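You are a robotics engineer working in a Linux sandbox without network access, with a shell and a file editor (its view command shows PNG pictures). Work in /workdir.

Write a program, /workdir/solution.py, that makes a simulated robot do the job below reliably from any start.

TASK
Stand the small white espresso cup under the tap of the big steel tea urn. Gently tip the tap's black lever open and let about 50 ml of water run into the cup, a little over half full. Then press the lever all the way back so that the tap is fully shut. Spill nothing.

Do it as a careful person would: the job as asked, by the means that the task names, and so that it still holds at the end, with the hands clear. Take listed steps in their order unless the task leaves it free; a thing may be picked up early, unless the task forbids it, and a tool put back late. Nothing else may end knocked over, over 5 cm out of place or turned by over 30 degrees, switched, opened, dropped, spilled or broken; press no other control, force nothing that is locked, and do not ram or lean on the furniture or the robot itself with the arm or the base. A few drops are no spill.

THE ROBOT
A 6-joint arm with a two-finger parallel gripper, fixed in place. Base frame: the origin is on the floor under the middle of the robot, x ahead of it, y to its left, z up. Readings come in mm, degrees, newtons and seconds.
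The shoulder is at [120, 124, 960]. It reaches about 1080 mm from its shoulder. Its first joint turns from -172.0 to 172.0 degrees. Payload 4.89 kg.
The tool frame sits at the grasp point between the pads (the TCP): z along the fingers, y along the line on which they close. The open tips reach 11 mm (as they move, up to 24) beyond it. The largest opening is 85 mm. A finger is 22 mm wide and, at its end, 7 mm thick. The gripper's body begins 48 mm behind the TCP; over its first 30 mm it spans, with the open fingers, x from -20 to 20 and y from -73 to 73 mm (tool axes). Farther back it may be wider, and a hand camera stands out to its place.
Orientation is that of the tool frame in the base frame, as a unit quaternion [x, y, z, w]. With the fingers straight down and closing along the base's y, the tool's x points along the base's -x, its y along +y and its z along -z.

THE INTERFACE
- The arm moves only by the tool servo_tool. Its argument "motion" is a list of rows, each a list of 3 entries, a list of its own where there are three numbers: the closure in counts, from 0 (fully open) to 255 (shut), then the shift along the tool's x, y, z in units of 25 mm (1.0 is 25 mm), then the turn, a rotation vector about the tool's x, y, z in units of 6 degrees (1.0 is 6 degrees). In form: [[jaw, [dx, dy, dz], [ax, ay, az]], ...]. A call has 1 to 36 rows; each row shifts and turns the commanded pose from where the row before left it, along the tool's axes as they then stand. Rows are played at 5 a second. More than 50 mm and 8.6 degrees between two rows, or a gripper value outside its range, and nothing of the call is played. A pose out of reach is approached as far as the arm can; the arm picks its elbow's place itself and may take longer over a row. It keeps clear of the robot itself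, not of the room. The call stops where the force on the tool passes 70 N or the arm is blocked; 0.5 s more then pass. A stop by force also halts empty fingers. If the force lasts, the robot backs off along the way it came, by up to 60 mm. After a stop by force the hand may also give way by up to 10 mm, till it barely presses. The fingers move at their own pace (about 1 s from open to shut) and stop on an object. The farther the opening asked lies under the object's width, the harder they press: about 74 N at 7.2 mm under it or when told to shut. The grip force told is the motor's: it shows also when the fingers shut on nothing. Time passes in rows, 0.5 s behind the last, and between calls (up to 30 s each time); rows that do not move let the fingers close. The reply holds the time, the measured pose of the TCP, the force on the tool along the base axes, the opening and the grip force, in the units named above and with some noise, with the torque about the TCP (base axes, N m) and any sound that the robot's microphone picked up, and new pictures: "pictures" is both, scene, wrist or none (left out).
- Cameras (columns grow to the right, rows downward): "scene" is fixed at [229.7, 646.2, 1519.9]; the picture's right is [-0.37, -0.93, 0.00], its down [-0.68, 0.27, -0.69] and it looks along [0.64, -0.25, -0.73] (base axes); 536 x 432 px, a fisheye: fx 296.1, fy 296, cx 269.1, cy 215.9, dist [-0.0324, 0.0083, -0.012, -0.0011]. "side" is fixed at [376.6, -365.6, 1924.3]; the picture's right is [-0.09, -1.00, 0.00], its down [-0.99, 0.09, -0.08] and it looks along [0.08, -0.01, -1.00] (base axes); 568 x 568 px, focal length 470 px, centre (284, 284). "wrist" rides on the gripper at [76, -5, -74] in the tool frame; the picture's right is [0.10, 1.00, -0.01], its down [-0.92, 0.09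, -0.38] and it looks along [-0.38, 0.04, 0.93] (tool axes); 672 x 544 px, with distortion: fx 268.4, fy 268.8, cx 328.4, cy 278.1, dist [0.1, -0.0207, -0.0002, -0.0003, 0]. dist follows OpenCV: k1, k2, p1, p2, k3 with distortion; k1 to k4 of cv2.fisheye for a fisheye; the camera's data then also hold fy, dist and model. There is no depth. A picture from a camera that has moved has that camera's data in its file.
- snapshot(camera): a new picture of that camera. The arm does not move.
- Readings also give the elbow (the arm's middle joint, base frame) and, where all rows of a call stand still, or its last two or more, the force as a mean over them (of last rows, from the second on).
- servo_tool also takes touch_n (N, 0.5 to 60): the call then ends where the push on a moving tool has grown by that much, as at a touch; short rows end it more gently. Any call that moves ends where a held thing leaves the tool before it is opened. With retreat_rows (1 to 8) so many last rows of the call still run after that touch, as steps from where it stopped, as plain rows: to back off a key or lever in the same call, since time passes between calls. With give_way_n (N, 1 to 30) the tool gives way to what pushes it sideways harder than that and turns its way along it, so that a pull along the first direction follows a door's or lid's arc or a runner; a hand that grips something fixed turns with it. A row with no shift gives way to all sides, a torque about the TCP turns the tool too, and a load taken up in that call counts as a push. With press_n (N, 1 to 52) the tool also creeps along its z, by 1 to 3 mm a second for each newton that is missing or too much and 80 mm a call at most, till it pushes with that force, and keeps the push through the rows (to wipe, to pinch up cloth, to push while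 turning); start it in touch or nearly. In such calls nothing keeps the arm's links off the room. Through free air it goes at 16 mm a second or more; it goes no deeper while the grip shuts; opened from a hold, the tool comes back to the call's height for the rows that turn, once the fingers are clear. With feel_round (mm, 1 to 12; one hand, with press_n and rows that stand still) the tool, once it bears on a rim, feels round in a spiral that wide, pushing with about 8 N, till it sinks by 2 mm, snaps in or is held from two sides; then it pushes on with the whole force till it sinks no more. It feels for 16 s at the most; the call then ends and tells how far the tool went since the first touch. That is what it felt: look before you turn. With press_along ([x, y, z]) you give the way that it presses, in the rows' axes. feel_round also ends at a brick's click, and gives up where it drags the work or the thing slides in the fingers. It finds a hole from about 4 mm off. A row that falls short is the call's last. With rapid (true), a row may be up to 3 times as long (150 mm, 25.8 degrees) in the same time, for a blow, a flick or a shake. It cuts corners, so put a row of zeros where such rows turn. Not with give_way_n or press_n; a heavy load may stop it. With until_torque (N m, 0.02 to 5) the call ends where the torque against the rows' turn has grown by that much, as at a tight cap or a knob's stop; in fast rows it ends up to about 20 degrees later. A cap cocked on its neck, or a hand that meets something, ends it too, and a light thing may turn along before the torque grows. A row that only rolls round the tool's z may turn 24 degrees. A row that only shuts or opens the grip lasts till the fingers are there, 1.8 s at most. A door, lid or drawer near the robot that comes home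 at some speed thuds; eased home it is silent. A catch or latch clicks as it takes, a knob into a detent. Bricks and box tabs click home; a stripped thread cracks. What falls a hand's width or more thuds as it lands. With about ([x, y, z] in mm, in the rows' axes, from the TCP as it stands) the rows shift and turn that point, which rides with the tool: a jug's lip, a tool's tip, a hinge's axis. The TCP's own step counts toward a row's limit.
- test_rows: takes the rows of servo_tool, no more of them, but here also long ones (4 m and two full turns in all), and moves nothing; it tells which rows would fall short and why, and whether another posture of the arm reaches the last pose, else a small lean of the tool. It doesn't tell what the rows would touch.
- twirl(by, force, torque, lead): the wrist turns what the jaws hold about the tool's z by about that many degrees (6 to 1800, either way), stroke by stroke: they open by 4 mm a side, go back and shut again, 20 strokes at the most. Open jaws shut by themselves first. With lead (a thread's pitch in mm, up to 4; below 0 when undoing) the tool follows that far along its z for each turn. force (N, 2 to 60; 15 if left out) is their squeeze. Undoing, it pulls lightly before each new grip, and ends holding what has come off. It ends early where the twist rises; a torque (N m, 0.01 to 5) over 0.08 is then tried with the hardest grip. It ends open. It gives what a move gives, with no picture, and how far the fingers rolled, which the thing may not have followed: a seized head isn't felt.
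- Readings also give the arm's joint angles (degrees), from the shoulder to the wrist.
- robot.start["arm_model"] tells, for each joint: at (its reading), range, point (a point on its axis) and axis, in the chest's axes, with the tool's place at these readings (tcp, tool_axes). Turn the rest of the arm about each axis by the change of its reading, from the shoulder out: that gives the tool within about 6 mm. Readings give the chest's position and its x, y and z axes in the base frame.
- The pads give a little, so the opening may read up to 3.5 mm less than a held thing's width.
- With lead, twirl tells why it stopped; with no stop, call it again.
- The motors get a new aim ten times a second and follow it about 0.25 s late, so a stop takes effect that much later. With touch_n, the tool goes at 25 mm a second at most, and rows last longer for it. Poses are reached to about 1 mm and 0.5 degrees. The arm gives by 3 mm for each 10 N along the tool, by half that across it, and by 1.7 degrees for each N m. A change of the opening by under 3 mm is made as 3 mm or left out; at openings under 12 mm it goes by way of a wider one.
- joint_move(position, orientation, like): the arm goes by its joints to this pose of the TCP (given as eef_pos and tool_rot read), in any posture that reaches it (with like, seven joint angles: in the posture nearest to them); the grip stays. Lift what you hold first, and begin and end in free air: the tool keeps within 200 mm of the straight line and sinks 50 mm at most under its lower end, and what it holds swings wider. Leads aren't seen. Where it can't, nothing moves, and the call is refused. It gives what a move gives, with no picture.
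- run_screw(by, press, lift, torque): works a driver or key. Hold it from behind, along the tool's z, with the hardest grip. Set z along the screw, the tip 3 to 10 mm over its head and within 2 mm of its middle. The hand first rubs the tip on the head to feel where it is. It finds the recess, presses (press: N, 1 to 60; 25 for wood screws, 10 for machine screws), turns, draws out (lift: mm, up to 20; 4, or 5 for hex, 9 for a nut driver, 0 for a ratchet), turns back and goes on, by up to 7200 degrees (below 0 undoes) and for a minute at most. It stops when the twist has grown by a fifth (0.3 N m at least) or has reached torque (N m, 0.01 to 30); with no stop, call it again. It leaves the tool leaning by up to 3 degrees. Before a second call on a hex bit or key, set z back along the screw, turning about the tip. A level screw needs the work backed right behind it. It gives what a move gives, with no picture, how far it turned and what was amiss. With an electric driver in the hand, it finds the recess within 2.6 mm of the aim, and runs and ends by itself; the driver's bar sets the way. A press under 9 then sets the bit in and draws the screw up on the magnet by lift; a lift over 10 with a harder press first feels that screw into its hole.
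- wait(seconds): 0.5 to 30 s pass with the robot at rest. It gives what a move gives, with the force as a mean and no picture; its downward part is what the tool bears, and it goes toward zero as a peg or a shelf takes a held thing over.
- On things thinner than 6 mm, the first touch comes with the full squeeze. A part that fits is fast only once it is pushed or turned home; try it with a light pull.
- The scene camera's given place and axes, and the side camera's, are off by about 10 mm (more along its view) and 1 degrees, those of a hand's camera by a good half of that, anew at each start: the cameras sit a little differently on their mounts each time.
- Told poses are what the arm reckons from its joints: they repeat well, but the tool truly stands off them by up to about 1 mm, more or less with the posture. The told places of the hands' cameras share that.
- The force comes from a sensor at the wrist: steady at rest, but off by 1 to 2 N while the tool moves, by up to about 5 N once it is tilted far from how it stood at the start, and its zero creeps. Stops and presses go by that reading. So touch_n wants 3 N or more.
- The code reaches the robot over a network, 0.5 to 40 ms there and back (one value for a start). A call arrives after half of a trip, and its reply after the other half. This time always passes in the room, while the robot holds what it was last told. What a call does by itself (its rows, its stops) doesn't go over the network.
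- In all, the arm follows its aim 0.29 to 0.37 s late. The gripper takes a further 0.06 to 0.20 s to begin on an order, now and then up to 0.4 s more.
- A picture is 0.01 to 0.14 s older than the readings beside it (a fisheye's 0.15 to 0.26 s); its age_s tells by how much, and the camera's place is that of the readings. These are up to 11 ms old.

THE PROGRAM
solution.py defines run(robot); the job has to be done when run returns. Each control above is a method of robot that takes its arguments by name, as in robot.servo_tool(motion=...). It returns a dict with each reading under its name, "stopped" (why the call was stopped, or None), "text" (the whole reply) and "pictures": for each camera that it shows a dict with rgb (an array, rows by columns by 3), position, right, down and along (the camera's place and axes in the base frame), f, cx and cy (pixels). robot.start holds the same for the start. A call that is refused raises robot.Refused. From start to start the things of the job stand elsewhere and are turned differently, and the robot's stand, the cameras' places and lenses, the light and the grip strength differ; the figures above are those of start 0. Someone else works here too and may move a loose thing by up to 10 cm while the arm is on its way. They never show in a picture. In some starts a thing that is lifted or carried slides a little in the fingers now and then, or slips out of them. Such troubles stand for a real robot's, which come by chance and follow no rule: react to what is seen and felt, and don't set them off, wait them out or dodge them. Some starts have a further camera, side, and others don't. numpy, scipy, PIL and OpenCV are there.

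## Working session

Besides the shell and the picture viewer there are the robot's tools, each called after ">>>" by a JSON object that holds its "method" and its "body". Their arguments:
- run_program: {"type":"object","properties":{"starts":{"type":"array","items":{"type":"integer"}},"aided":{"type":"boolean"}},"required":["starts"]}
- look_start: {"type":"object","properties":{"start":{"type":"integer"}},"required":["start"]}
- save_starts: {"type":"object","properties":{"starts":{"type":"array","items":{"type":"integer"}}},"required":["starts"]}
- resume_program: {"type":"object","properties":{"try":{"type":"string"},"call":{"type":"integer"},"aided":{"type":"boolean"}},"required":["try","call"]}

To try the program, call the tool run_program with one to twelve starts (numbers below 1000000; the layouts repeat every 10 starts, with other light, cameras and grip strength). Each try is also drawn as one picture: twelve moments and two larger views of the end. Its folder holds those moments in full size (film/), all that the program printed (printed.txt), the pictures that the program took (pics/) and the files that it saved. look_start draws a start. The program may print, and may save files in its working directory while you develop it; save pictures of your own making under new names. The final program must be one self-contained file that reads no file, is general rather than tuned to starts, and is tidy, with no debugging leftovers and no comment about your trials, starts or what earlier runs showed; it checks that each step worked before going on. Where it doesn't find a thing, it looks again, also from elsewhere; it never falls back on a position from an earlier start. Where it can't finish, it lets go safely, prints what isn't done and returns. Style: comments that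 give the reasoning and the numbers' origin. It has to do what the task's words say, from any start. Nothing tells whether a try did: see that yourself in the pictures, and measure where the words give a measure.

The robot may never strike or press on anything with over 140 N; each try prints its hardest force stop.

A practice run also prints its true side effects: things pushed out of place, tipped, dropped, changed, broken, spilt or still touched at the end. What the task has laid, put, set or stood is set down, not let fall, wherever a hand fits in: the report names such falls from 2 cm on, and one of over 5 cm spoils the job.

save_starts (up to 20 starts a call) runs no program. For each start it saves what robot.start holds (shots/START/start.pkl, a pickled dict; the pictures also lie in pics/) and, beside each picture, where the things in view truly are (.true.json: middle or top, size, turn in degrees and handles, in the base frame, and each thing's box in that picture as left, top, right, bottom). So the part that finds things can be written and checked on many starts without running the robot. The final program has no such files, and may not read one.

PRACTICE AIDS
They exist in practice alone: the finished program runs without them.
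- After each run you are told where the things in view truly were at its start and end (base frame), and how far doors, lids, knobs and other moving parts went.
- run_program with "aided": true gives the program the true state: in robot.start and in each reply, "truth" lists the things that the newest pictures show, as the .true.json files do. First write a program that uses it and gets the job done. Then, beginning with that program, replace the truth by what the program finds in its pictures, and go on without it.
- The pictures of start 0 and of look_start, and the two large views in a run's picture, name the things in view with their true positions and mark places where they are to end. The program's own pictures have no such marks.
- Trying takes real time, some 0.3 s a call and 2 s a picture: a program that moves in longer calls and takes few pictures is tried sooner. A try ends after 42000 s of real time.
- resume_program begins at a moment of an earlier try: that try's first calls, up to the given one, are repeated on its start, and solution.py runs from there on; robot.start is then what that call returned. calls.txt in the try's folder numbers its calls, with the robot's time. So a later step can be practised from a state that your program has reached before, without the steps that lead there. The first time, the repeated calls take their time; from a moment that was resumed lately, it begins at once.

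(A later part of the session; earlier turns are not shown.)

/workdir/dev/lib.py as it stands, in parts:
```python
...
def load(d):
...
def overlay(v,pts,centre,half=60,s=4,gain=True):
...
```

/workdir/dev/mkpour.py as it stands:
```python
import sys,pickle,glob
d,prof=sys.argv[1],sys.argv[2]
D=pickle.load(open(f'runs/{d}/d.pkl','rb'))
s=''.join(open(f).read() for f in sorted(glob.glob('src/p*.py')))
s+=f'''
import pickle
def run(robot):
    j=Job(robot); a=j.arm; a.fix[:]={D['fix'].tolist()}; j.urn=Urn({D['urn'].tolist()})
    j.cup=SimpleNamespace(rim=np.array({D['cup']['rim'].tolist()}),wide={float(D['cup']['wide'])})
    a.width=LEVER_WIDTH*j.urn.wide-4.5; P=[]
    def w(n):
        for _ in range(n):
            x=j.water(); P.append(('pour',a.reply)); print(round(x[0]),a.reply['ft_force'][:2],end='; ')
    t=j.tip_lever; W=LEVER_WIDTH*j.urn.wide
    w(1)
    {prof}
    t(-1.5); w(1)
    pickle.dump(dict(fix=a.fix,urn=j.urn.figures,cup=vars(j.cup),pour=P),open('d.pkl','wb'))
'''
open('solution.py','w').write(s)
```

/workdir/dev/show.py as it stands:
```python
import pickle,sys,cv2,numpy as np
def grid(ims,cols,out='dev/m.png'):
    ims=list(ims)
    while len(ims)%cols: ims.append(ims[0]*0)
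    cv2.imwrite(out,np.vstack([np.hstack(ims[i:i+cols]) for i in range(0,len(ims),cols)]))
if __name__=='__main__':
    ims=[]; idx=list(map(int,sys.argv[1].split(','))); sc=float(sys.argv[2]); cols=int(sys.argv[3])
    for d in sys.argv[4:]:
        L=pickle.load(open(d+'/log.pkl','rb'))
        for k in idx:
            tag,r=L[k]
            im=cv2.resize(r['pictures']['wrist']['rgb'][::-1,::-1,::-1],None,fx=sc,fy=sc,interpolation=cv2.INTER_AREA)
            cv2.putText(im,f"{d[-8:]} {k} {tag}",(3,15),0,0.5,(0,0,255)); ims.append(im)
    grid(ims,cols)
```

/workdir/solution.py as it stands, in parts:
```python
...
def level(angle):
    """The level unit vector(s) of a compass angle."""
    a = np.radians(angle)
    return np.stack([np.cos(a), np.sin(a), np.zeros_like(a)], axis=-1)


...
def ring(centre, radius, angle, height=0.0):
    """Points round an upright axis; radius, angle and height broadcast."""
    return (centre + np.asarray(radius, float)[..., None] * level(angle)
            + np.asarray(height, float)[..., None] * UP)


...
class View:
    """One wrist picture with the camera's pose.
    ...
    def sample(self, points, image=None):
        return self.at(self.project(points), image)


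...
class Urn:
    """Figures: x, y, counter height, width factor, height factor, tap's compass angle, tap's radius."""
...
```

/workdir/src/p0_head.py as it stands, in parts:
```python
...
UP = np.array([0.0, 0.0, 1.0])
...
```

View /workdir/dev/m.png

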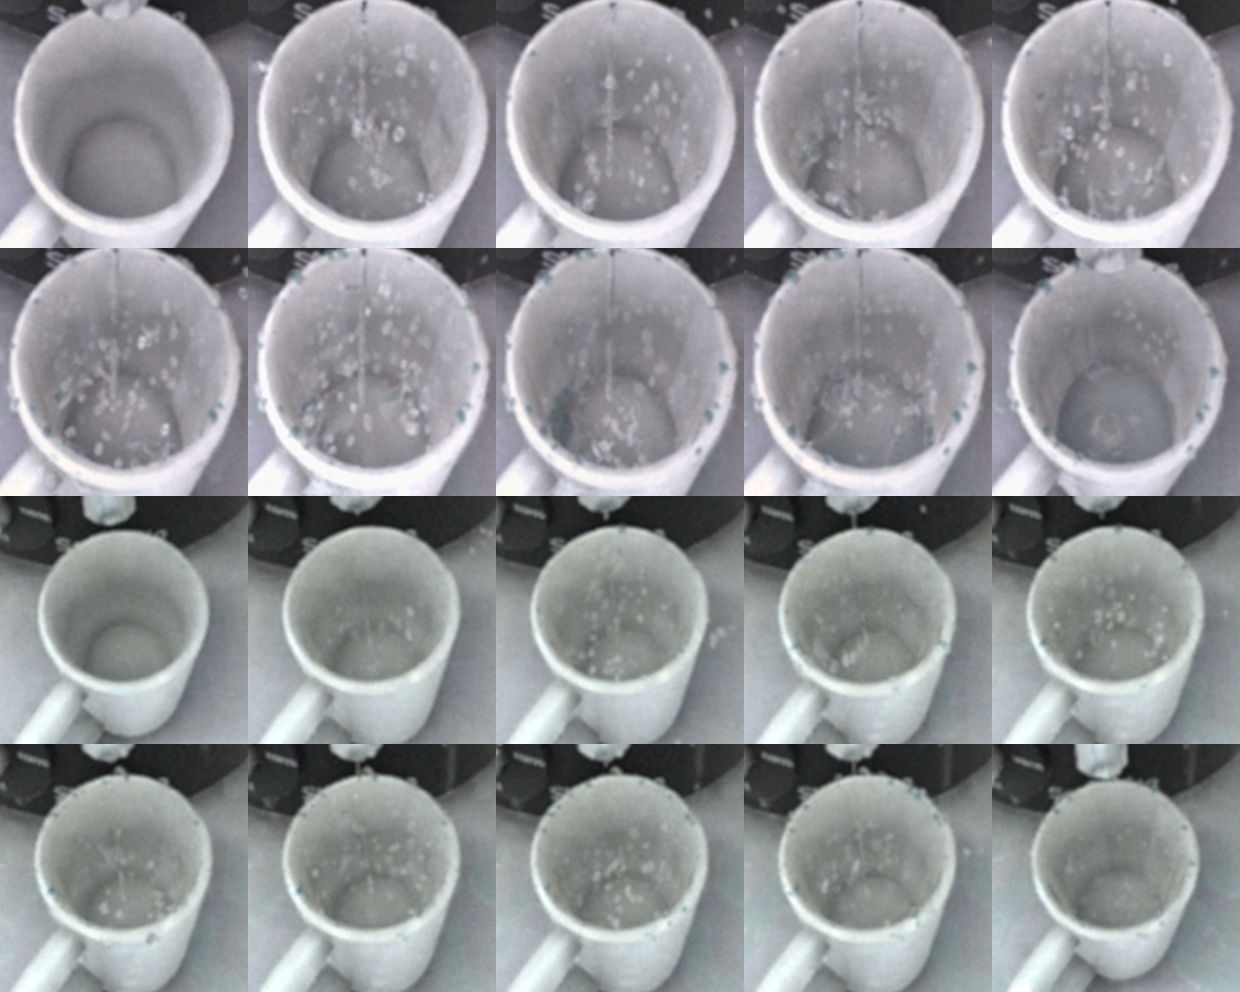

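```bash
cd /workdir && python dev/mkpour.py 045_start68 "t(2,8,8,8,0,-0.5); w(1); a.force(5); w(1); t(2,4.5); w(7)"
```

```text
(no output)
```

>>> {"method": "resume_program", "body": {"try": "034_start68", "call": 103}}

```text
refused: try: one of 043_start7316, 043_start7312, 043_start7310, 043_start7311, 043_start7313, 043_start7319, 043_start7315, 043_start7317, 043_start7314, 043_start7318, 044_start78, 045_start68
```

```bash
cd /workdir && cat src/p*.py > solution.py
```

```text
(no output)
```

```bash
cd /workdir && sed -n '102,105p' runs/045_start68/calls.txt; python dev/mkpour.py 045_start68 "t(2,8,8,8,0,-0.5); w(1); a.force(5); w(1); t(2,4.5); w(7)"
```

```text
102 280.4 s servo_tool
103 281.9 s wait
104 281.9 s snapshot
105 283.5 s servo_tool
```

>>> {"method": "resume_program", "body": {"try": "045_start68", "call": 103}}

```text
start 68: the program ran to its end; ended at 303 s after 16 calls; force stops 0; side effects: spilled 8 ml or g; tea urn tap is still touched; something was spilt; picture: runs/046_start68/film.png
truly, at the start (base frame, mm): espresso cup middle [673.0, -382.0, 911.0], turned 137.0 degrees; teapot lid middle [252.0, -561.0, 1011.0], turned -146.0 degrees; teapot middle [255.0, -559.0, 942.0], turned -146.0 degrees; tea bag middle [4.0, -661.0, 892.0]; tea urn tap lever middle [518.0, -664.0, 1054.0], turned to 0.0 degrees (shut 0.0, open 60.0); tea bag middle [9.0, -740.0, 892.0]; tea bag middle [-84.0, -667.0, 892.0]
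truly, at the end (base frame, mm): espresso cup middle [517.0, -642.0, 911.0], turned 81.0 degrees; tea urn tap lever middle [518.0, -664.0, 1054.0], turned to -0.0 degrees (shut 0.0, open 60.0); tea urn heat dial middle [593.0, -671.0, 934.0], turned to 180.0 degrees (shut 180.0, open 0.0); tea urn middle [586.0, -772.0, 1076.0], turned -148.0 degrees; urn lid middle [600.0, -793.0, 1283.0], turned -148.0 degrees; teapot lid middle [252.0, -561.0, 1011.0], turned -146.0 degrees; teapot middle [255.0, -559.0, 942.0], turned -146.0 degrees; teapot lid middle [283.0, -852.0, 1011.0], turned -123.0 degrees; teapot middle [285.0, -849.0, 942.0], turned -123.0 degrees; saucer middle [866.0, -732.0, 948.0], turned 60.0 degrees; saucer middle [866.0, -732.0, 937.0], turned 60.0 degrees; saucer middle [866.0, -732.0, 927.0], turned 60.0 degrees; saucer middle [866.0, -732.0, 916.0], turned 60.0 degrees; saucer middle [866.0, -732.0, 905.0], turned 60.0 degrees; saucer middle [866.0, -732.0, 894.0], turned 60.0 degrees
truly, parts that move: tea urn tap lever turns from 0 (shut) to 60 (open) degrees: 0 at the start, 0 to 4 on the way, -0 at the end; tea urn heat dial turns from 180 (shut) to 0 (open) degrees: 180 at the start, 180 to 180 on the way, 180 at the end; hot chocolate machine mains switch turns from 0 (shut) to 50 (open) degrees: -0 at the start, -0 to -0 on the way, -0 at the end; tea top drawer slides from 0 (shut) to 392 (open) mm: 0 at the start, 0 to 0 on the way, 0 at the end; half cup button slides from 0 (shut) to 4 (open) mm: -0 at the start, -0 to -0 on the way, -0 at the end
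0 [0.2, -0.3]; 0 [-2.1, 2.1]; 0 [-2.2, 3.4]; 0 [-1.0, 0.5]; 0 [-0.7, 0.2]; 0 [-0.8, 0.3]; 0 [-0.6, -0.1]; 0 [-0.9, 0.1]; 0 [-1.2, 0.0]; 0 [-0.5, 0.2]; 0 [-2.7, 1.9];
```

```bash
cd /workdir && cat src/p*.py > solution.py
```

```text
(no output)
```

```bash
cd /workdir; cat > dev/wet.py <<'E'
from lib import *
ims=[]
for d in sorted(sum([glob.glob('runs/'+a) for a in sys.argv[1:]],[])):
    D=pickle.load(open(d+'/d.pkl','rb')); u=Urn(D['urn']); rim=D['cup']['rim']
    x,y=np.mgrid[-130:100:1.,-260:260:1.]; P=u.under_tap+x[...,None]*u.out+y[...,None]*level(u.facing+90)
    A,B=[View(D['pour'][i][1]['pictures']['wrist'],D['fix']) for i in (0,-1)]
    a=A.sample(P); q=ndimage.gaussian_filter(np.nan_to_num(B.sample(P)-a),1.2)
    q=q-ndimage.median_filter(q[::4,::4],21).repeat(4,0).repeat(4,1)[:q.shape[0],:q.shape[1]]
    ok=ndimage.binary_erosion(ndimage.gaussian_gradient_magnitude(np.nan_to_num(a),1.5)<0.012,iterations=3)&(a>np.nanmedian(a)-.6)
    wet=ok&(q<-0.045)
    prof=[l for l in open(d+'/solution.py')][-3].strip()
    print(d,wet.sum(),prof)
    im=cv2.cvtColor(np.clip(128+q*900,0,255).astype(np.uint8),cv2.COLOR_GRAY2BGR); im[wet]=(0,0,255); cv2.putText(im,d,(3,15),0,.5,(255,0,0)); ims.append(im)
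grid(ims,2)
E
python dev/mkpour.py 045_start68 "t(1,2.5,10,15,15,15,15,15,11,7); w(2)"
```

```text
(no output)
```

>>> {"method": "resume_program", "body": {"try": "045_start68", "call": 103}}

```text
start 68: the program ran to its end; ended at 291 s after 7 calls; force stops 0; side effects: tea urn tap is still touched; picture: runs/047_start68/film.png
truly, at the start (base frame, mm): espresso cup middle [673.0, -382.0, 911.0], turned 137.0 degrees; teapot lid middle [252.0, -561.0, 1011.0], turned -146.0 degrees; teapot middle [255.0, -559.0, 942.0], turned -146.0 degrees; tea bag middle [4.0, -661.0, 892.0]; tea urn tap lever middle [518.0, -664.0, 1054.0], turned to 0.0 degrees (shut 0.0, open 60.0); tea bag middle [9.0, -740.0, 892.0]; tea bag middle [-84.0, -667.0, 892.0]
truly, at the end (base frame, mm): espresso cup middle [517.0, -642.0, 911.0], turned 81.0 degrees; tea urn tap lever middle [518.0, -664.0, 1054.0], turned to 0.0 degrees (shut 0.0, open 60.0); tea urn heat dial middle [593.0, -671.0, 934.0], turned to 180.0 degrees (shut 180.0, open 0.0); tea urn middle [586.0, -772.0, 1076.0], turned -148.0 degrees; urn lid middle [600.0, -793.0, 1283.0], turned -148.0 degrees; teapot lid middle [252.0, -561.0, 1011.0], turned -146.0 degrees; teapot middle [255.0, -559.0, 942.0], turned -146.0 degrees; teapot lid middle [283.0, -852.0, 1011.0], turned -123.0 degrees; teapot middle [285.0, -849.0, 942.0], turned -123.0 degrees; saucer middle [866.0, -732.0, 948.0], turned 60.0 degrees; saucer middle [866.0, -732.0, 937.0], turned 60.0 degrees; saucer middle [866.0, -732.0, 927.0], turned 60.0 degrees; saucer middle [866.0, -732.0, 916.0], turned 60.0 degrees; saucer middle [866.0, -732.0, 905.0], turned 60.0 degrees; saucer middle [866.0, -732.0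, 894.0], turned 60.0 degrees
truly, parts that move: tea urn tap lever turns from 0 (shut) to 60 (open) degrees: 0 at the start, 0 to 5.7 on the way, 0 at the end; tea urn heat dial turns from 180 (shut) to 0 (open) degrees: 180 at the start, 180 to 180 on the way, 180 at the end
0 [0.2, -0.3]; 13 [-0.9, -1.2]; 15 [-0.7, -1.3]; 15 [-1.4, 0.6];
```

```bash
cd /workdir; python dev/mkpour.py 045_start68 "t(1,2.5,10.4,18,18,18,18,13,7); w(2)"
```

```text
(no output)
```

>>> {"method": "resume_program", "body": {"try": "045_start68", "call": 103}}

```text
start 68: the program ran to its end; ended at 290 s after 7 calls; force stops 0; side effects: tea urn tap is still touched; something was spilt; picture: runs/048_start68/film.png
truly, at the start (base frame, mm): espresso cup middle [673.0, -382.0, 911.0], turned 137.0 degrees; teapot lid middle [252.0, -561.0, 1011.0], turned -146.0 degrees; teapot middle [255.0, -559.0, 942.0], turned -146.0 degrees; tea bag middle [4.0, -661.0, 892.0]; tea urn tap lever middle [518.0, -664.0, 1054.0], turned to 0.0 degrees (shut 0.0, open 60.0); tea bag middle [9.0, -740.0, 892.0]; tea bag middle [-84.0, -667.0, 892.0]
truly, at the end (base frame, mm): espresso cup middle [517.0, -642.0, 911.0], turned 81.0 degrees; tea urn tap lever middle [518.0, -664.0, 1054.0], turned to -0.0 degrees (shut 0.0, open 60.0); tea urn heat dial middle [593.0, -671.0, 934.0], turned to 180.0 degrees (shut 180.0, open 0.0); tea urn middle [586.0, -772.0, 1076.0], turned -148.0 degrees; urn lid middle [600.0, -793.0, 1283.0], turned -148.0 degrees; teapot lid middle [252.0, -561.0, 1011.0], turned -146.0 degrees; teapot middle [255.0, -559.0, 942.0], turned -146.0 degrees; teapot lid middle [283.0, -852.0, 1011.0], turned -123.0 degrees; teapot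 middle [285.0, -849.0, 942.0], turned -123.0 degrees; saucer middle [866.0, -732.0, 948.0], turned 60.0 degrees; saucer middle [866.0, -732.0, 937.0], turned 60.0 degrees; saucer middle [866.0, -732.0, 927.0], turned 60.0 degrees; saucer middle [866.0, -732.0, 916.0], turned 60.0 degrees; saucer middle [866.0, -732.0, 905.0], turned 60.0 degrees; saucer middle [866.0, -732.0, 894.0], turned 60.0 degrees
truly, parts that move: tea urn tap lever turns from 0 (shut) to 60 (open) degrees: 0 at the start, 0 to 6.1 on the way, -0 at the end; tea urn heat dial turns from 180 (shut) to 0 (open) degrees: 180 at the start, 180 to 180 on the way, 180 at the end
0 [0.4, -0.2]; 15 [0.0, -1.5]; 15 [0.1, -1.2]; 16 [-2.4, 1.4];
```

```bash
cd /workdir; python dev/mkpour.py 045_start68 "t(1,2.5,10.4,18,22,22,20,13,7); w(2)"
```

```text
(no output)
```

>>> {"method": "resume_program", "body": {"try": "045_start68", "call": 103}}

```text
start 68: the program ran to its end; ended at 290 s after 7 calls; force stops 0; side effects: tea urn tap is still touched; something was spilt; picture: runs/049_start68/film.png
truly, at the start (base frame, mm): espresso cup middle [673.0, -382.0, 911.0], turned 137.0 degrees; teapot lid middle [252.0, -561.0, 1011.0], turned -146.0 degrees; teapot middle [255.0, -559.0, 942.0], turned -146.0 degrees; tea bag middle [4.0, -661.0, 892.0]; tea urn tap lever middle [518.0, -664.0, 1054.0], turned to 0.0 degrees (shut 0.0, open 60.0); tea bag middle [9.0, -740.0, 892.0]; tea bag middle [-84.0, -667.0, 892.0]
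truly, at the end (base frame, mm): espresso cup middle [517.0, -642.0, 911.0], turned 81.0 degrees; tea urn tap lever middle [518.0, -664.0, 1054.0], turned to -0.0 degrees (shut 0.0, open 60.0); tea urn heat dial middle [593.0, -671.0, 934.0], turned to 180.0 degrees (shut 180.0, open 0.0); tea urn middle [586.0, -772.0, 1076.0], turned -148.0 degrees; urn lid middle [600.0, -793.0, 1283.0], turned -148.0 degrees; teapot lid middle [252.0, -561.0, 1011.0], turned -146.0 degrees; teapot middle [255.0, -559.0, 942.0], turned -146.0 degrees; teapot lid middle [283.0, -852.0, 1011.0], turned -123.0 degrees; teapot middle [285.0, -849.0, 942.0], turned -123.0 degrees; saucer middle [866.0, -732.0, 948.0], turned 60.0 degrees; saucer middle [866.0, -732.0, 937.0], turned 60.0 degrees; saucer middle [866.0, -732.0, 927.0], turned 60.0 degrees; saucer middle [866.0, -732.0, 916.0], turned 60.0 degrees; saucer middle [866.0, -732.0, 905.0], turned 60.0 degrees; saucer middle [866.0, -732.0, 894.0], turned 60.0 degrees
truly, parts that move: tea urn tap lever turns from 0 (shut) to 60 (open) degrees: 0 at the start, 0 to 5.5 on the way, -0 at the end; tea urn heat dial turns from 180 (shut) to 0 (open) degrees: 180 at the start, 180 to 180 on the way, 180 at the end
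0 [0.0, -0.4]; 9 [0.1, -0.7]; 14 [0.7, -0.5]; 16 [-3.0, 2.6];
```

```bash
cd /workdir && cat src/p*.py > solution.py; timeout 300 python dev/wet.py '019*' '02[0-7]*' '04[4-9]*'
```

```text
runs/019_start28 3 t(7); w(5)
runs/020_start28 0 t(4.5); w(9); t(7); w(2)
runs/021_start28 32 t(11); w(4)
runs/022_start28 17 t(4.5); a.width=30; w(8); a.grip(W-2.5)
runs/023_start28 16 t(2.5); p=a.pose; f=lambda x: turned(p,j.urn.pivot,tipping(j.urn.facing,x-2.5)); a.move(f(10),f(17),f(17),f(17),f(17),f(12),f(7),turn=8); j.tipped=7; w(3)
runs/024_start28 11 t(4.5); w(7)
runs/025_start28 9 t(1,2.5,10,17,20,20,20,13,7); w(2)
runs/026_start28 11 t(1,2.5,10,17.5,25,28,25,19,13,7); w(2)
runs/027_start28 9 t(1,2.5,10,15,15,15,15,15,15,11,7); w(2)
runs/044_start78 54 t(2,4.5); w(8)
runs/045_start68 0 t(2,4.5); w(8)
runs/046_start68 1 t(2,8,8,8,0,-0.5); w(1); a.force(5); w(1); t(2,4.5); w(7)
runs/047_start68 0 t(1,2.5,10,15,15,15,15,15,11,7); w(2)
runs/048_start68 6 t(1,2.5,10.4,18,18,18,18,13,7); w(2)
runs/049_start68 17 t(1,2.5,10.4,18,22,22,20,13,7); w(2)
```

```bash
cd /workdir; cat > dev/t57.py <<'E'
from lib import *
ims=[]
for d in sys.argv[1:]:
    D=pickle.load(open(f'runs/{d}/d.pkl','rb')); rim=D['cup']['rim']
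    W=[View(D['pour'][i][1]['pictures']['wrist'],D['fix']) for i in (0,1,-1)]
    ims+=[overlay(v,np.zeros((0,3)),rim-30*UP,100,2)[70:] for v in W]
grid(ims,3)
E
timeout 100 python dev/t57.py 046_start68 047_start68 049_start68
```

```text
(no output)
```

View /workdir/dev/m.png

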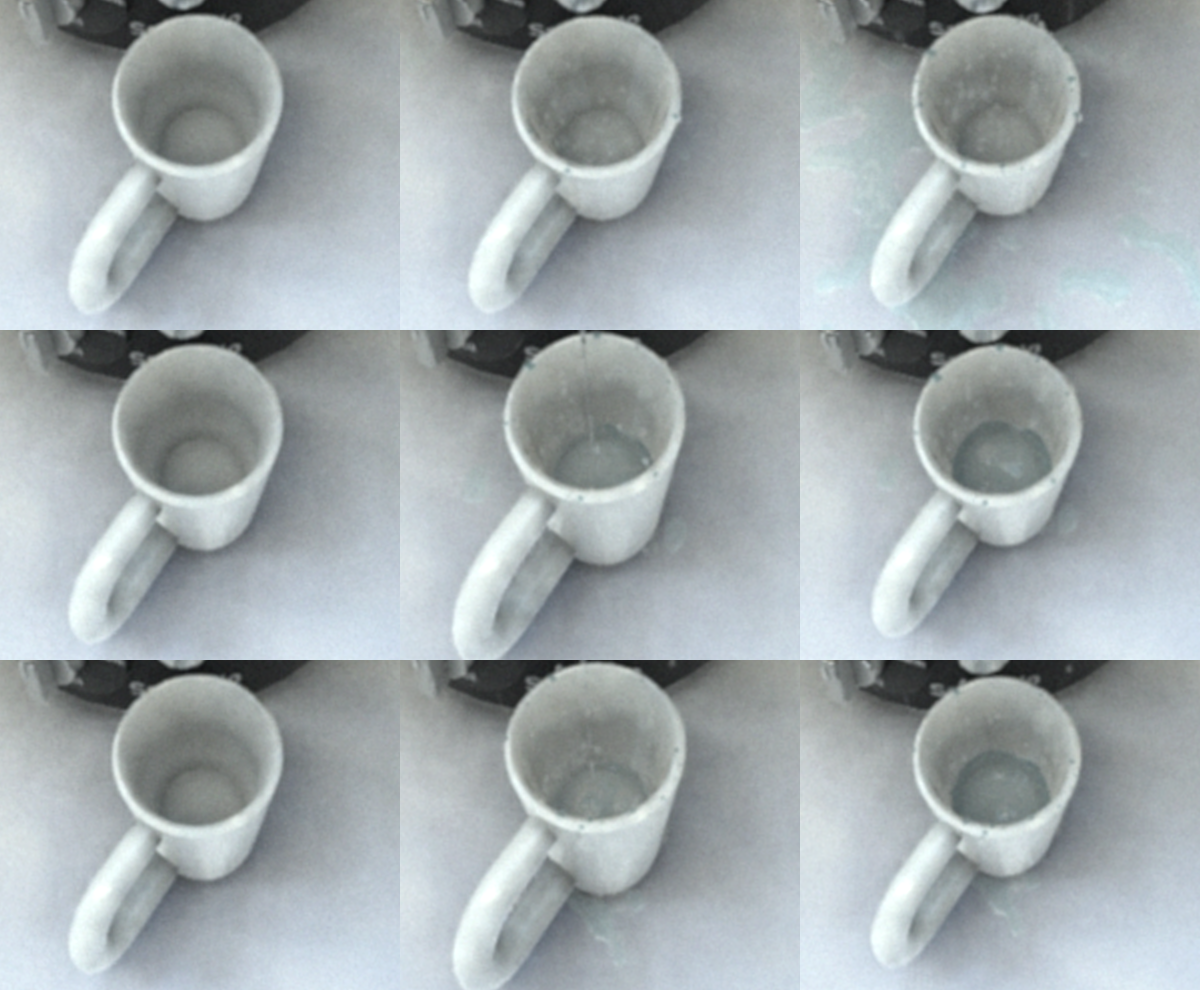

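```bash
cd /workdir && python - <<'E'
from dev.sub import sub
sub('dev/wet.py',("np.nan_to_num(B.sample(P)-a),1.2)","np.nan_to_num(B.sample(P,rg(B))-A.sample(P,rg(A))),1.6)"),("q<-0.045","q<-0.015"),("q*900","q*2500"),("ims=[]\n","ims=[]\nrg=lambda v:np.log(v.rgb[...,0]+12.)-np.log(v.rgb[...,1]+12.)\n"),("ims.append(im)","ims.append(cv2.resize(im,None,fx=.7,fy=.7,interpolation=cv2.INTER_AREA))"),("grid(ims,2)","grid(ims,3)"))
E
timeout 300 python dev/wet.py '019*' '02[0-7]*' '04[4-9]*' | cut -c1-90
```

```text
runs/019_start28 194 t(7); w(5)
runs/020_start28 1006 t(4.5); w(9); t(7); w(2)
runs/021_start28 102 t(11); w(4)
runs/022_start28 231 t(4.5); a.width=30; w(8); a.grip(W-2.5)
runs/023_start28 25 t(2.5); p=a.pose; f=lambda x: turned(p,j.urn.pivot,tipping(j.urn.facin
runs/024_start28 639 t(4.5); w(7)
runs/025_start28 309 t(1,2.5,10,17,20,20,20,13,7); w(2)
runs/026_start28 322 t(1,2.5,10,17.5,25,28,25,19,13,7); w(2)
runs/027_start28 161 t(1,2.5,10,15,15,15,15,15,15,11,7); w(2)
runs/044_start78 1584 t(2,4.5); w(8)
runs/045_start68 2908 t(2,4.5); w(8)
runs/046_start68 2658 t(2,8,8,8,0,-0.5); w(1); a.force(5); w(1); t(2,4.5); w(7)
runs/047_start68 252 t(1,2.5,10,15,15,15,15,15,11,7); w(2)
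runs/048_start68 486 t(1,2.5,10.4,18,18,18,18,13,7); w(2)
runs/049_start68 52 t(1,2.5,10.4,18,22,22,20,13,7); w(2)
```

View /workdir/dev/m.png

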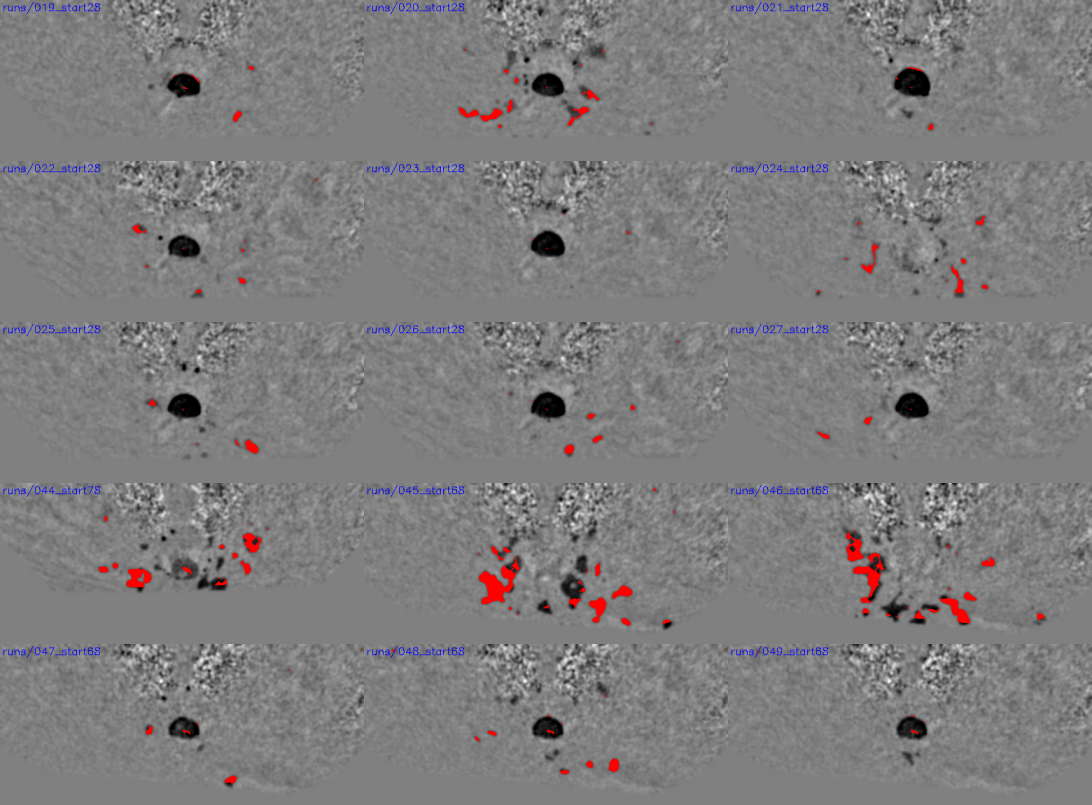

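```bash
cd /workdir && cat src/p*.py > solution.py && cmp solution.py dev/solution_043.py && echo same
```

```text
same
```

>>> {"method": "run_program", "body": {"starts": [86420,86421,86422,86423,86424,86425,86426,86427,86428,86429]}}

```text
start 86420: the program ran to its end; ended at 335 s after 151 calls; force stops 0; side effects: none; picture: runs/050_start86420/film.png
truly, at the start (base frame, mm): espresso cup middle [547.0, -543.0, 910.0], turned 75.0 degrees
truly, at the end (base frame, mm): espresso cup middle [499.0, -646.0, 910.0], turned 61.0 degrees; teapot lid middle [249.0, -589.0, 1010.0], turned -154.0 degrees; tea urn tap lever middle [490.0, -666.0, 1053.0], turned to 0.0 degrees (shut 0.0, open 60.0); teapot middle [252.0, -587.0, 941.0], turned -154.0 degrees
truly, parts that move: tea urn tap lever turns from 0 (shut) to 60 (open) degrees: 0 at the start, 0 to 7.1 on the way, 0 at the end; tea urn heat dial turns from 180 (shut) to 0 (open) degrees: 180 at the start, 180 to 180 on the way, 180 at the end; tea top drawer slides from 0 (shut) to 392 (open) mm: 0 at the start, 0 to 0 on the way, 0 at the end
Done: the cup holds about 49 ml, and the tap is shut.

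start 86421: the program ran to its end; ended at 375 s after 158 calls; force stops 0; side effects: none; picture: runs/050_start86421/film.png
truly, at the start (base frame, mm): espresso cup middle [403.0, -411.0, 933.0], turned -138.0 degrees
truly, at the end (base frame, mm): espresso cup middle [350.0, -713.0, 933.0], turned 141.0 degrees; teapot lid middle [141.0, -644.0, 1036.0], turned 160.0 degrees; tea urn tap lever middle [369.0, -730.0, 1081.0], turned to 0.0 degrees (shut 0.0, open 60.0)
truly, parts that move: tea urn tap lever turns from 0 (shut) to 60 (open) degrees: 0 at the start, 0 to 7.1 on the way, 0 at the end; tea urn heat dial turns from 180 (shut) to 0 (open) degrees: 180 at the start, 180 to 180 on the way, 180 at the end
Done: the cup holds about 47 ml, and the tap is shut.

start 86422: the program ran to its end; ended at 303 s after 136 calls; force stops 0; side effects: none; picture: runs/050_start86422/film.png
truly, at the start (base frame, mm): espresso cup middle [642.0, -544.0, 901.0], turned -51.0 degrees; tea urn tap lever middle [473.0, -683.0, 1044.0], turned to 0.0 degrees (shut 0.0, open 60.0)
truly, at the end (base frame, mm): espresso cup middle [458.0, -684.0, 901.0], turned -165.0 degrees; teapot lid middle [104.0, -548.0, 1001.0], turned 159.0 degrees
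truly, parts that move: tea urn tap lever turns from 0 (shut) to 60 (open) degrees: 0 at the start, 0 to 7.1 on the way, 0 at the end; tea urn heat dial turns from 180 (shut) to 0 (open) degrees: 180 at the start, 180 to 180 on the way, 180 at the end; hot chocolate machine mains switch turns from 0 (shut) to 50 (open) degrees: -0 at the start, -0 to -0 on the way, -0 at the end; half cup button slides from 0 (shut) to 4 (open) mm: -0 at the start, -0 to -0 on the way, -0 at the end; tea top drawer slides from 0 (shut) to 392 (open) mm: 0 at the start, 0 to 0 on the way, 0 at the end
Done: the cup holds about 52 ml, and the tap is shut.

start 86423: the program ran to its end; ended at 360 s after 166 calls; force stops 0; side effects: none; picture: runs/050_start86423/film.png
truly, at the start (base frame, mm): espresso cup middle [432.0, -300.0, 945.0], turned 39.0 degrees
truly, at the end (base frame, mm): espresso cup middle [556.0, -585.0, 945.0], turned 82.0 degrees; teapot lid middle [242.0, -588.0, 1049.0], turned 156.0 degrees; tea urn tap lever middle [555.0, -605.0, 1095.0], turned to 0.0 degrees (shut 0.0, open 60.0); teapot middle [245.0, -590.0, 978.0], turned 156.0 degrees
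truly, parts that move: tea urn tap lever turns from 0 (shut) to 60 (open) degrees: 0 at the start, 0 to 5.1 on the way, 0 at the end; tea urn heat dial turns from 180 (shut) to 0 (open) degrees: 180 at the start, 180 to 180 on the way, 180 at the end
Done: the cup holds about 52 ml, and the tap is shut.

start 86424: the program ran to its end; ended at 311 s after 133 calls; force stops 0; side effects: none; picture: runs/050_start86424/film.png
truly, at the start (base frame, mm): espresso cup middle [803.0, -338.0, 926.0], turned 58.0 degrees
truly, at the end (base frame, mm): espresso cup middle [516.0, -610.0, 926.0], turned 85.0 degrees; teapot lid middle [183.0, -589.0, 1028.0], turned 165.0 degrees; tea urn tap lever middle [517.0, -632.0, 1072.0], turned to 0.0 degrees (shut 0.0, open 60.0)
truly, parts that move: tea urn tap lever turns from 0 (shut) to 60 (open) degrees: 0 at the start, 0 to 7 on the way, 0 at the end; tea urn heat dial turns from 180 (shut) to 0 (open) degrees: 180 at the start, 180 to 180 on the way, 180 at the end; hot chocolate machine mains switch turns from 0 (shut) to 50 (open) degrees: -0 at the start, -0 to -0 on the way, -0 at the end; half cup button slides from 0 (shut) to 4 (open) mm: -0 at the start, -0 to -0 on the way, -0 at the end; tea top drawer slides from 0 (shut) to 400 (open) mm: 0 at the start, 0 to 0 on the way, 0 at the end
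Done: the cup holds about 48 ml, and the tap is shut.

start 86425: the program ran to its end; ended at 349 s after 151 calls; force stops 0; side effects: none; picture: runs/050_start86425/film.png
truly, at the start (base frame, mm): espresso cup middle [449.0, -478.0, 946.0], turned -43.0 degrees
truly, at the end (base frame, mm): espresso cup middle [537.0, -769.0, 946.0], turned -51.0 degrees
truly, parts that move: tea urn tap lever turns from 0 (shut) to 60 (open) degrees: 0 at the start, 0 to 9.6 on the way, 0 at the end; tea urn heat dial turns from 180 (shut) to 0 (open) degrees: 180 at the start, 180 to 180 on the way, 180 at the end; tea top drawer slides from 0 (shut) to 412 (open) mm: 0 at the start, 0 to 0 on the way, 0 at the end
Done: the cup holds about 47 ml, and the tap is shut.

start 86426: the program ran to its end; ended at 287 s after 133 calls; force stops 0; side effects: none; picture: runs/050_start86426/film.png
truly, at the start (base frame, mm): espresso cup middle [604.0, 32.0, 919.0], turned 73.0 degrees; teapot lid middle [539.0, -320.0, 1020.0], turned -7.0 degrees; teapot middle [535.0, -320.0, 951.0], turned -7.0 degrees
truly, at the end (base frame, mm): espresso cup middle [714.0, 85.0, 919.0], turned 95.0 degrees; tea urn tap lever middle [718.0, 64.0, 1064.0], turned to 0.1 degrees (shut 0.0, open 60.0); urn lid middle [819.0, -54.0, 1298.0], turned -139.0 degrees
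truly, parts that move: tea urn tap lever turns from 0 (shut) to 60 (open) degrees: 0 at the start, 0 to 6.7 on the way, 0.1 at the end; half cup button slides from 0 (shut) to 4 (open) mm: -0 at the start, -0 to -0 on the way, -0 at the end; hot chocolate button slides from 0 (shut) to 4 (open) mm: -0 at the start, -0 to -0 on the way, -0 at the end; hot chocolate machine mains switch turns from 0 (shut) to 50 (open) degrees: -0 at the start, -0 to -0 on the way, -0 at the end; tea urn heat dial turns from 180 (shut) to 0 (open) degrees: 180 at the start, 180 to 180 on the way, 180 at the end; tea top drawer slides from 0 (shut) to 400 (open) mm: 0 at the start, 0 to 0 on the way, 0 at the end
Done: the cup holds about 47 ml, and the tap is shut.

start 86427: the program ran to its end; ended at 282 s after 141 calls; force stops 0; side effects: none; picture: runs/050_start86427/film.png
truly, at the start (base frame, mm): espresso cup middle [329.0, -484.0, 910.0], turned 69.0 degrees
truly, at the end (base frame, mm): espresso cup middle [480.0, -664.0, 910.0], turned 66.0 degrees; teapot lid middle [126.0, -545.0, 1009.0], turned -100.0 degrees
truly, parts that move: tea urn tap lever turns from 0 (shut) to 60 (open) degrees: 0 at the start, 0 to 6.2 on the way, 0 at the end; tea urn heat dial turns from 180 (shut) to 0 (open) degrees: 180 at the start, 180 to 180 on the way, 180 at the end; tea top drawer slides from 0 (shut) to 392 (open) mm: 0 at the start, 0 to 0 on the way, 0 at the end
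Done: the cup holds about 51 ml, and the tap is shut.

start 86428: the program ran to its end; ended at 363 s after 161 calls; force stops 0; side effects: none; picture: runs/050_start86428/film.png
truly, at the start (base frame, mm): espresso cup middle [673.0, -382.0, 911.0], turned 137.0 degrees
truly, at the end (base frame, mm): espresso cup middle [503.0, -642.0, 911.0], turned 117.0 degrees; teapot lid middle [252.0, -561.0, 1011.0], turned -146.0 degrees; teapot middle [255.0, -559.0, 942.0], turned -146.0 degrees
truly, parts that move: tea urn tap lever turns from 0 (shut) to 60 (open) degrees: 0 at the start, 0 to 7.4 on the way, 0 at the end; tea urn heat dial turns from 180 (shut) to 0 (open) degrees: 180 at the start, 180 to 180 on the way, 180 at the end; tea top drawer slides from 0 (shut) to 392 (open) mm: 0 at the start, 0 to 0 on the way, 0 at the end
Done: the cup holds about 52 ml, and the tap is shut.

start 86429: the program ran to its end; ended at 352 s after 149 calls; force stops 0; side effects: none; picture: runs/050_start86429/film.png
truly, at the start (base frame, mm): espresso cup middle [290.0, -399.0, 924.0], turned 28.0 degrees; teapot lid middle [171.0, -556.0, 1025.0], turned -154.0 degrees; teapot middle [174.0, -554.0, 955.0], turned -154.0 degrees; tea urn tap lever middle [369.0, -714.0, 1069.0], turned to 0.0 degrees (shut 0.0, open 60.0)
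truly, at the end (base frame, mm): espresso cup middle [354.0, -699.0, 924.0], turned 142.0 degrees; teapot lid middle [171.0, -556.0, 1025.0], turned -154.0 degrees; teapot middle [174.0, -554.0, 955.0], turned -154.0 degrees; tea urn tap lever middle [369.0, -714.0, 1069.0], turned to 0.0 degrees (shut 0.0, open 60.0)
truly, parts that move: tea urn tap lever turns from 0 (shut) to 60 (open) degrees: 0 at the start, 0 to 5.5 on the way, 0 at the end; tea urn heat dial turns from 180 (shut) to 0 (open) degrees: 180 at the start, 180 to 180 on the way, 180 at the end
Done: the cup holds about 48 ml, and the tap is shut.
```

```bash
cd /workdir; cat > dev/t58.py <<'E'
from lib import *
import json
ends={86420:(499,-646,910,61),86421:(350,-713,933,141),86422:(458,-684,901,-165),86423:(556,-585,945,82),86424:(516,-610,926,85),86425:(537,-769,946,-51),86426:(714,85,919,95),86427:(480,-664,910,66),86428:(503,-642,911,117),86429:(354,-699,924,142)}
ims=[]
for s,e in ends.items():
    f=sorted(glob.glob(f'runs/050_start{s}/pics/*_wrist.json'))[-1]
    p=json.load(open(f)); p['rgb']=cv2.imread(f[:-4]+'png')[:,:,::-1].copy(); v=View(p,np.zeros(6))
    im=cv2.resize(overlay(v,np.zeros((0,3)),ring(np.array(e[:3],float),-17,e[3],60),110,2),(270,270),interpolation=cv2.INTER_AREA)
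    cv2.putText(im,str(s),(3,15),0,.5,(0,0,255)); ims.append(im)
grid(ims,5)
E
timeout 100 python dev/t58.py; cmp solution.py runs/050_start86420/solution.py && echo "solution.py is the tested file"
```

```text
solution.py is the tested file
```

View /workdir/dev/m.png

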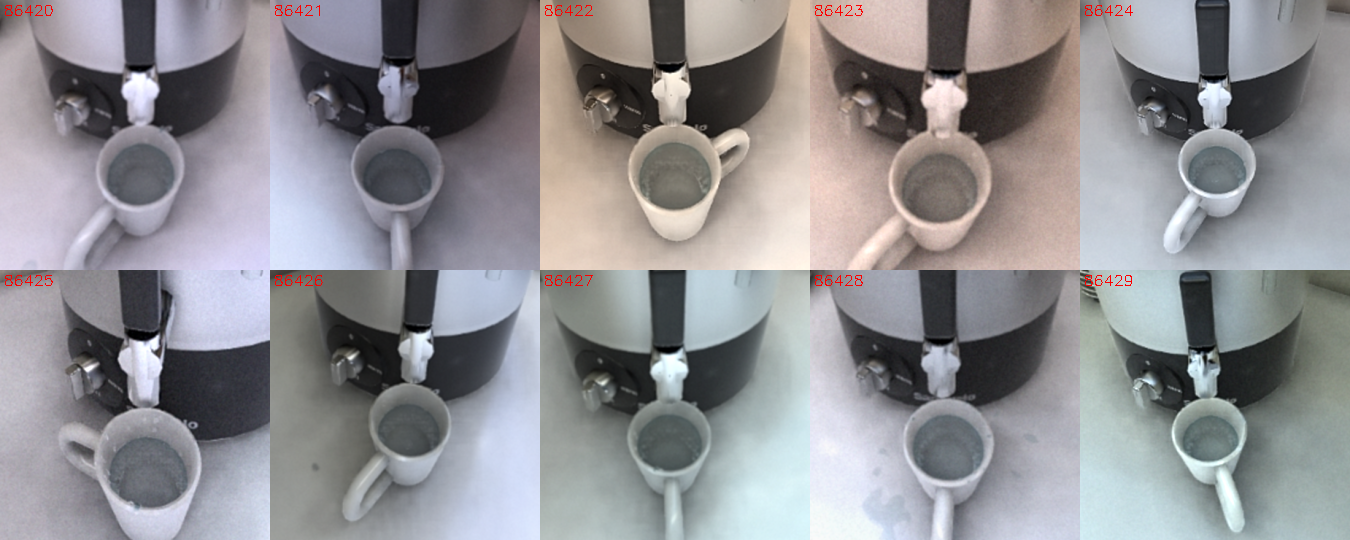

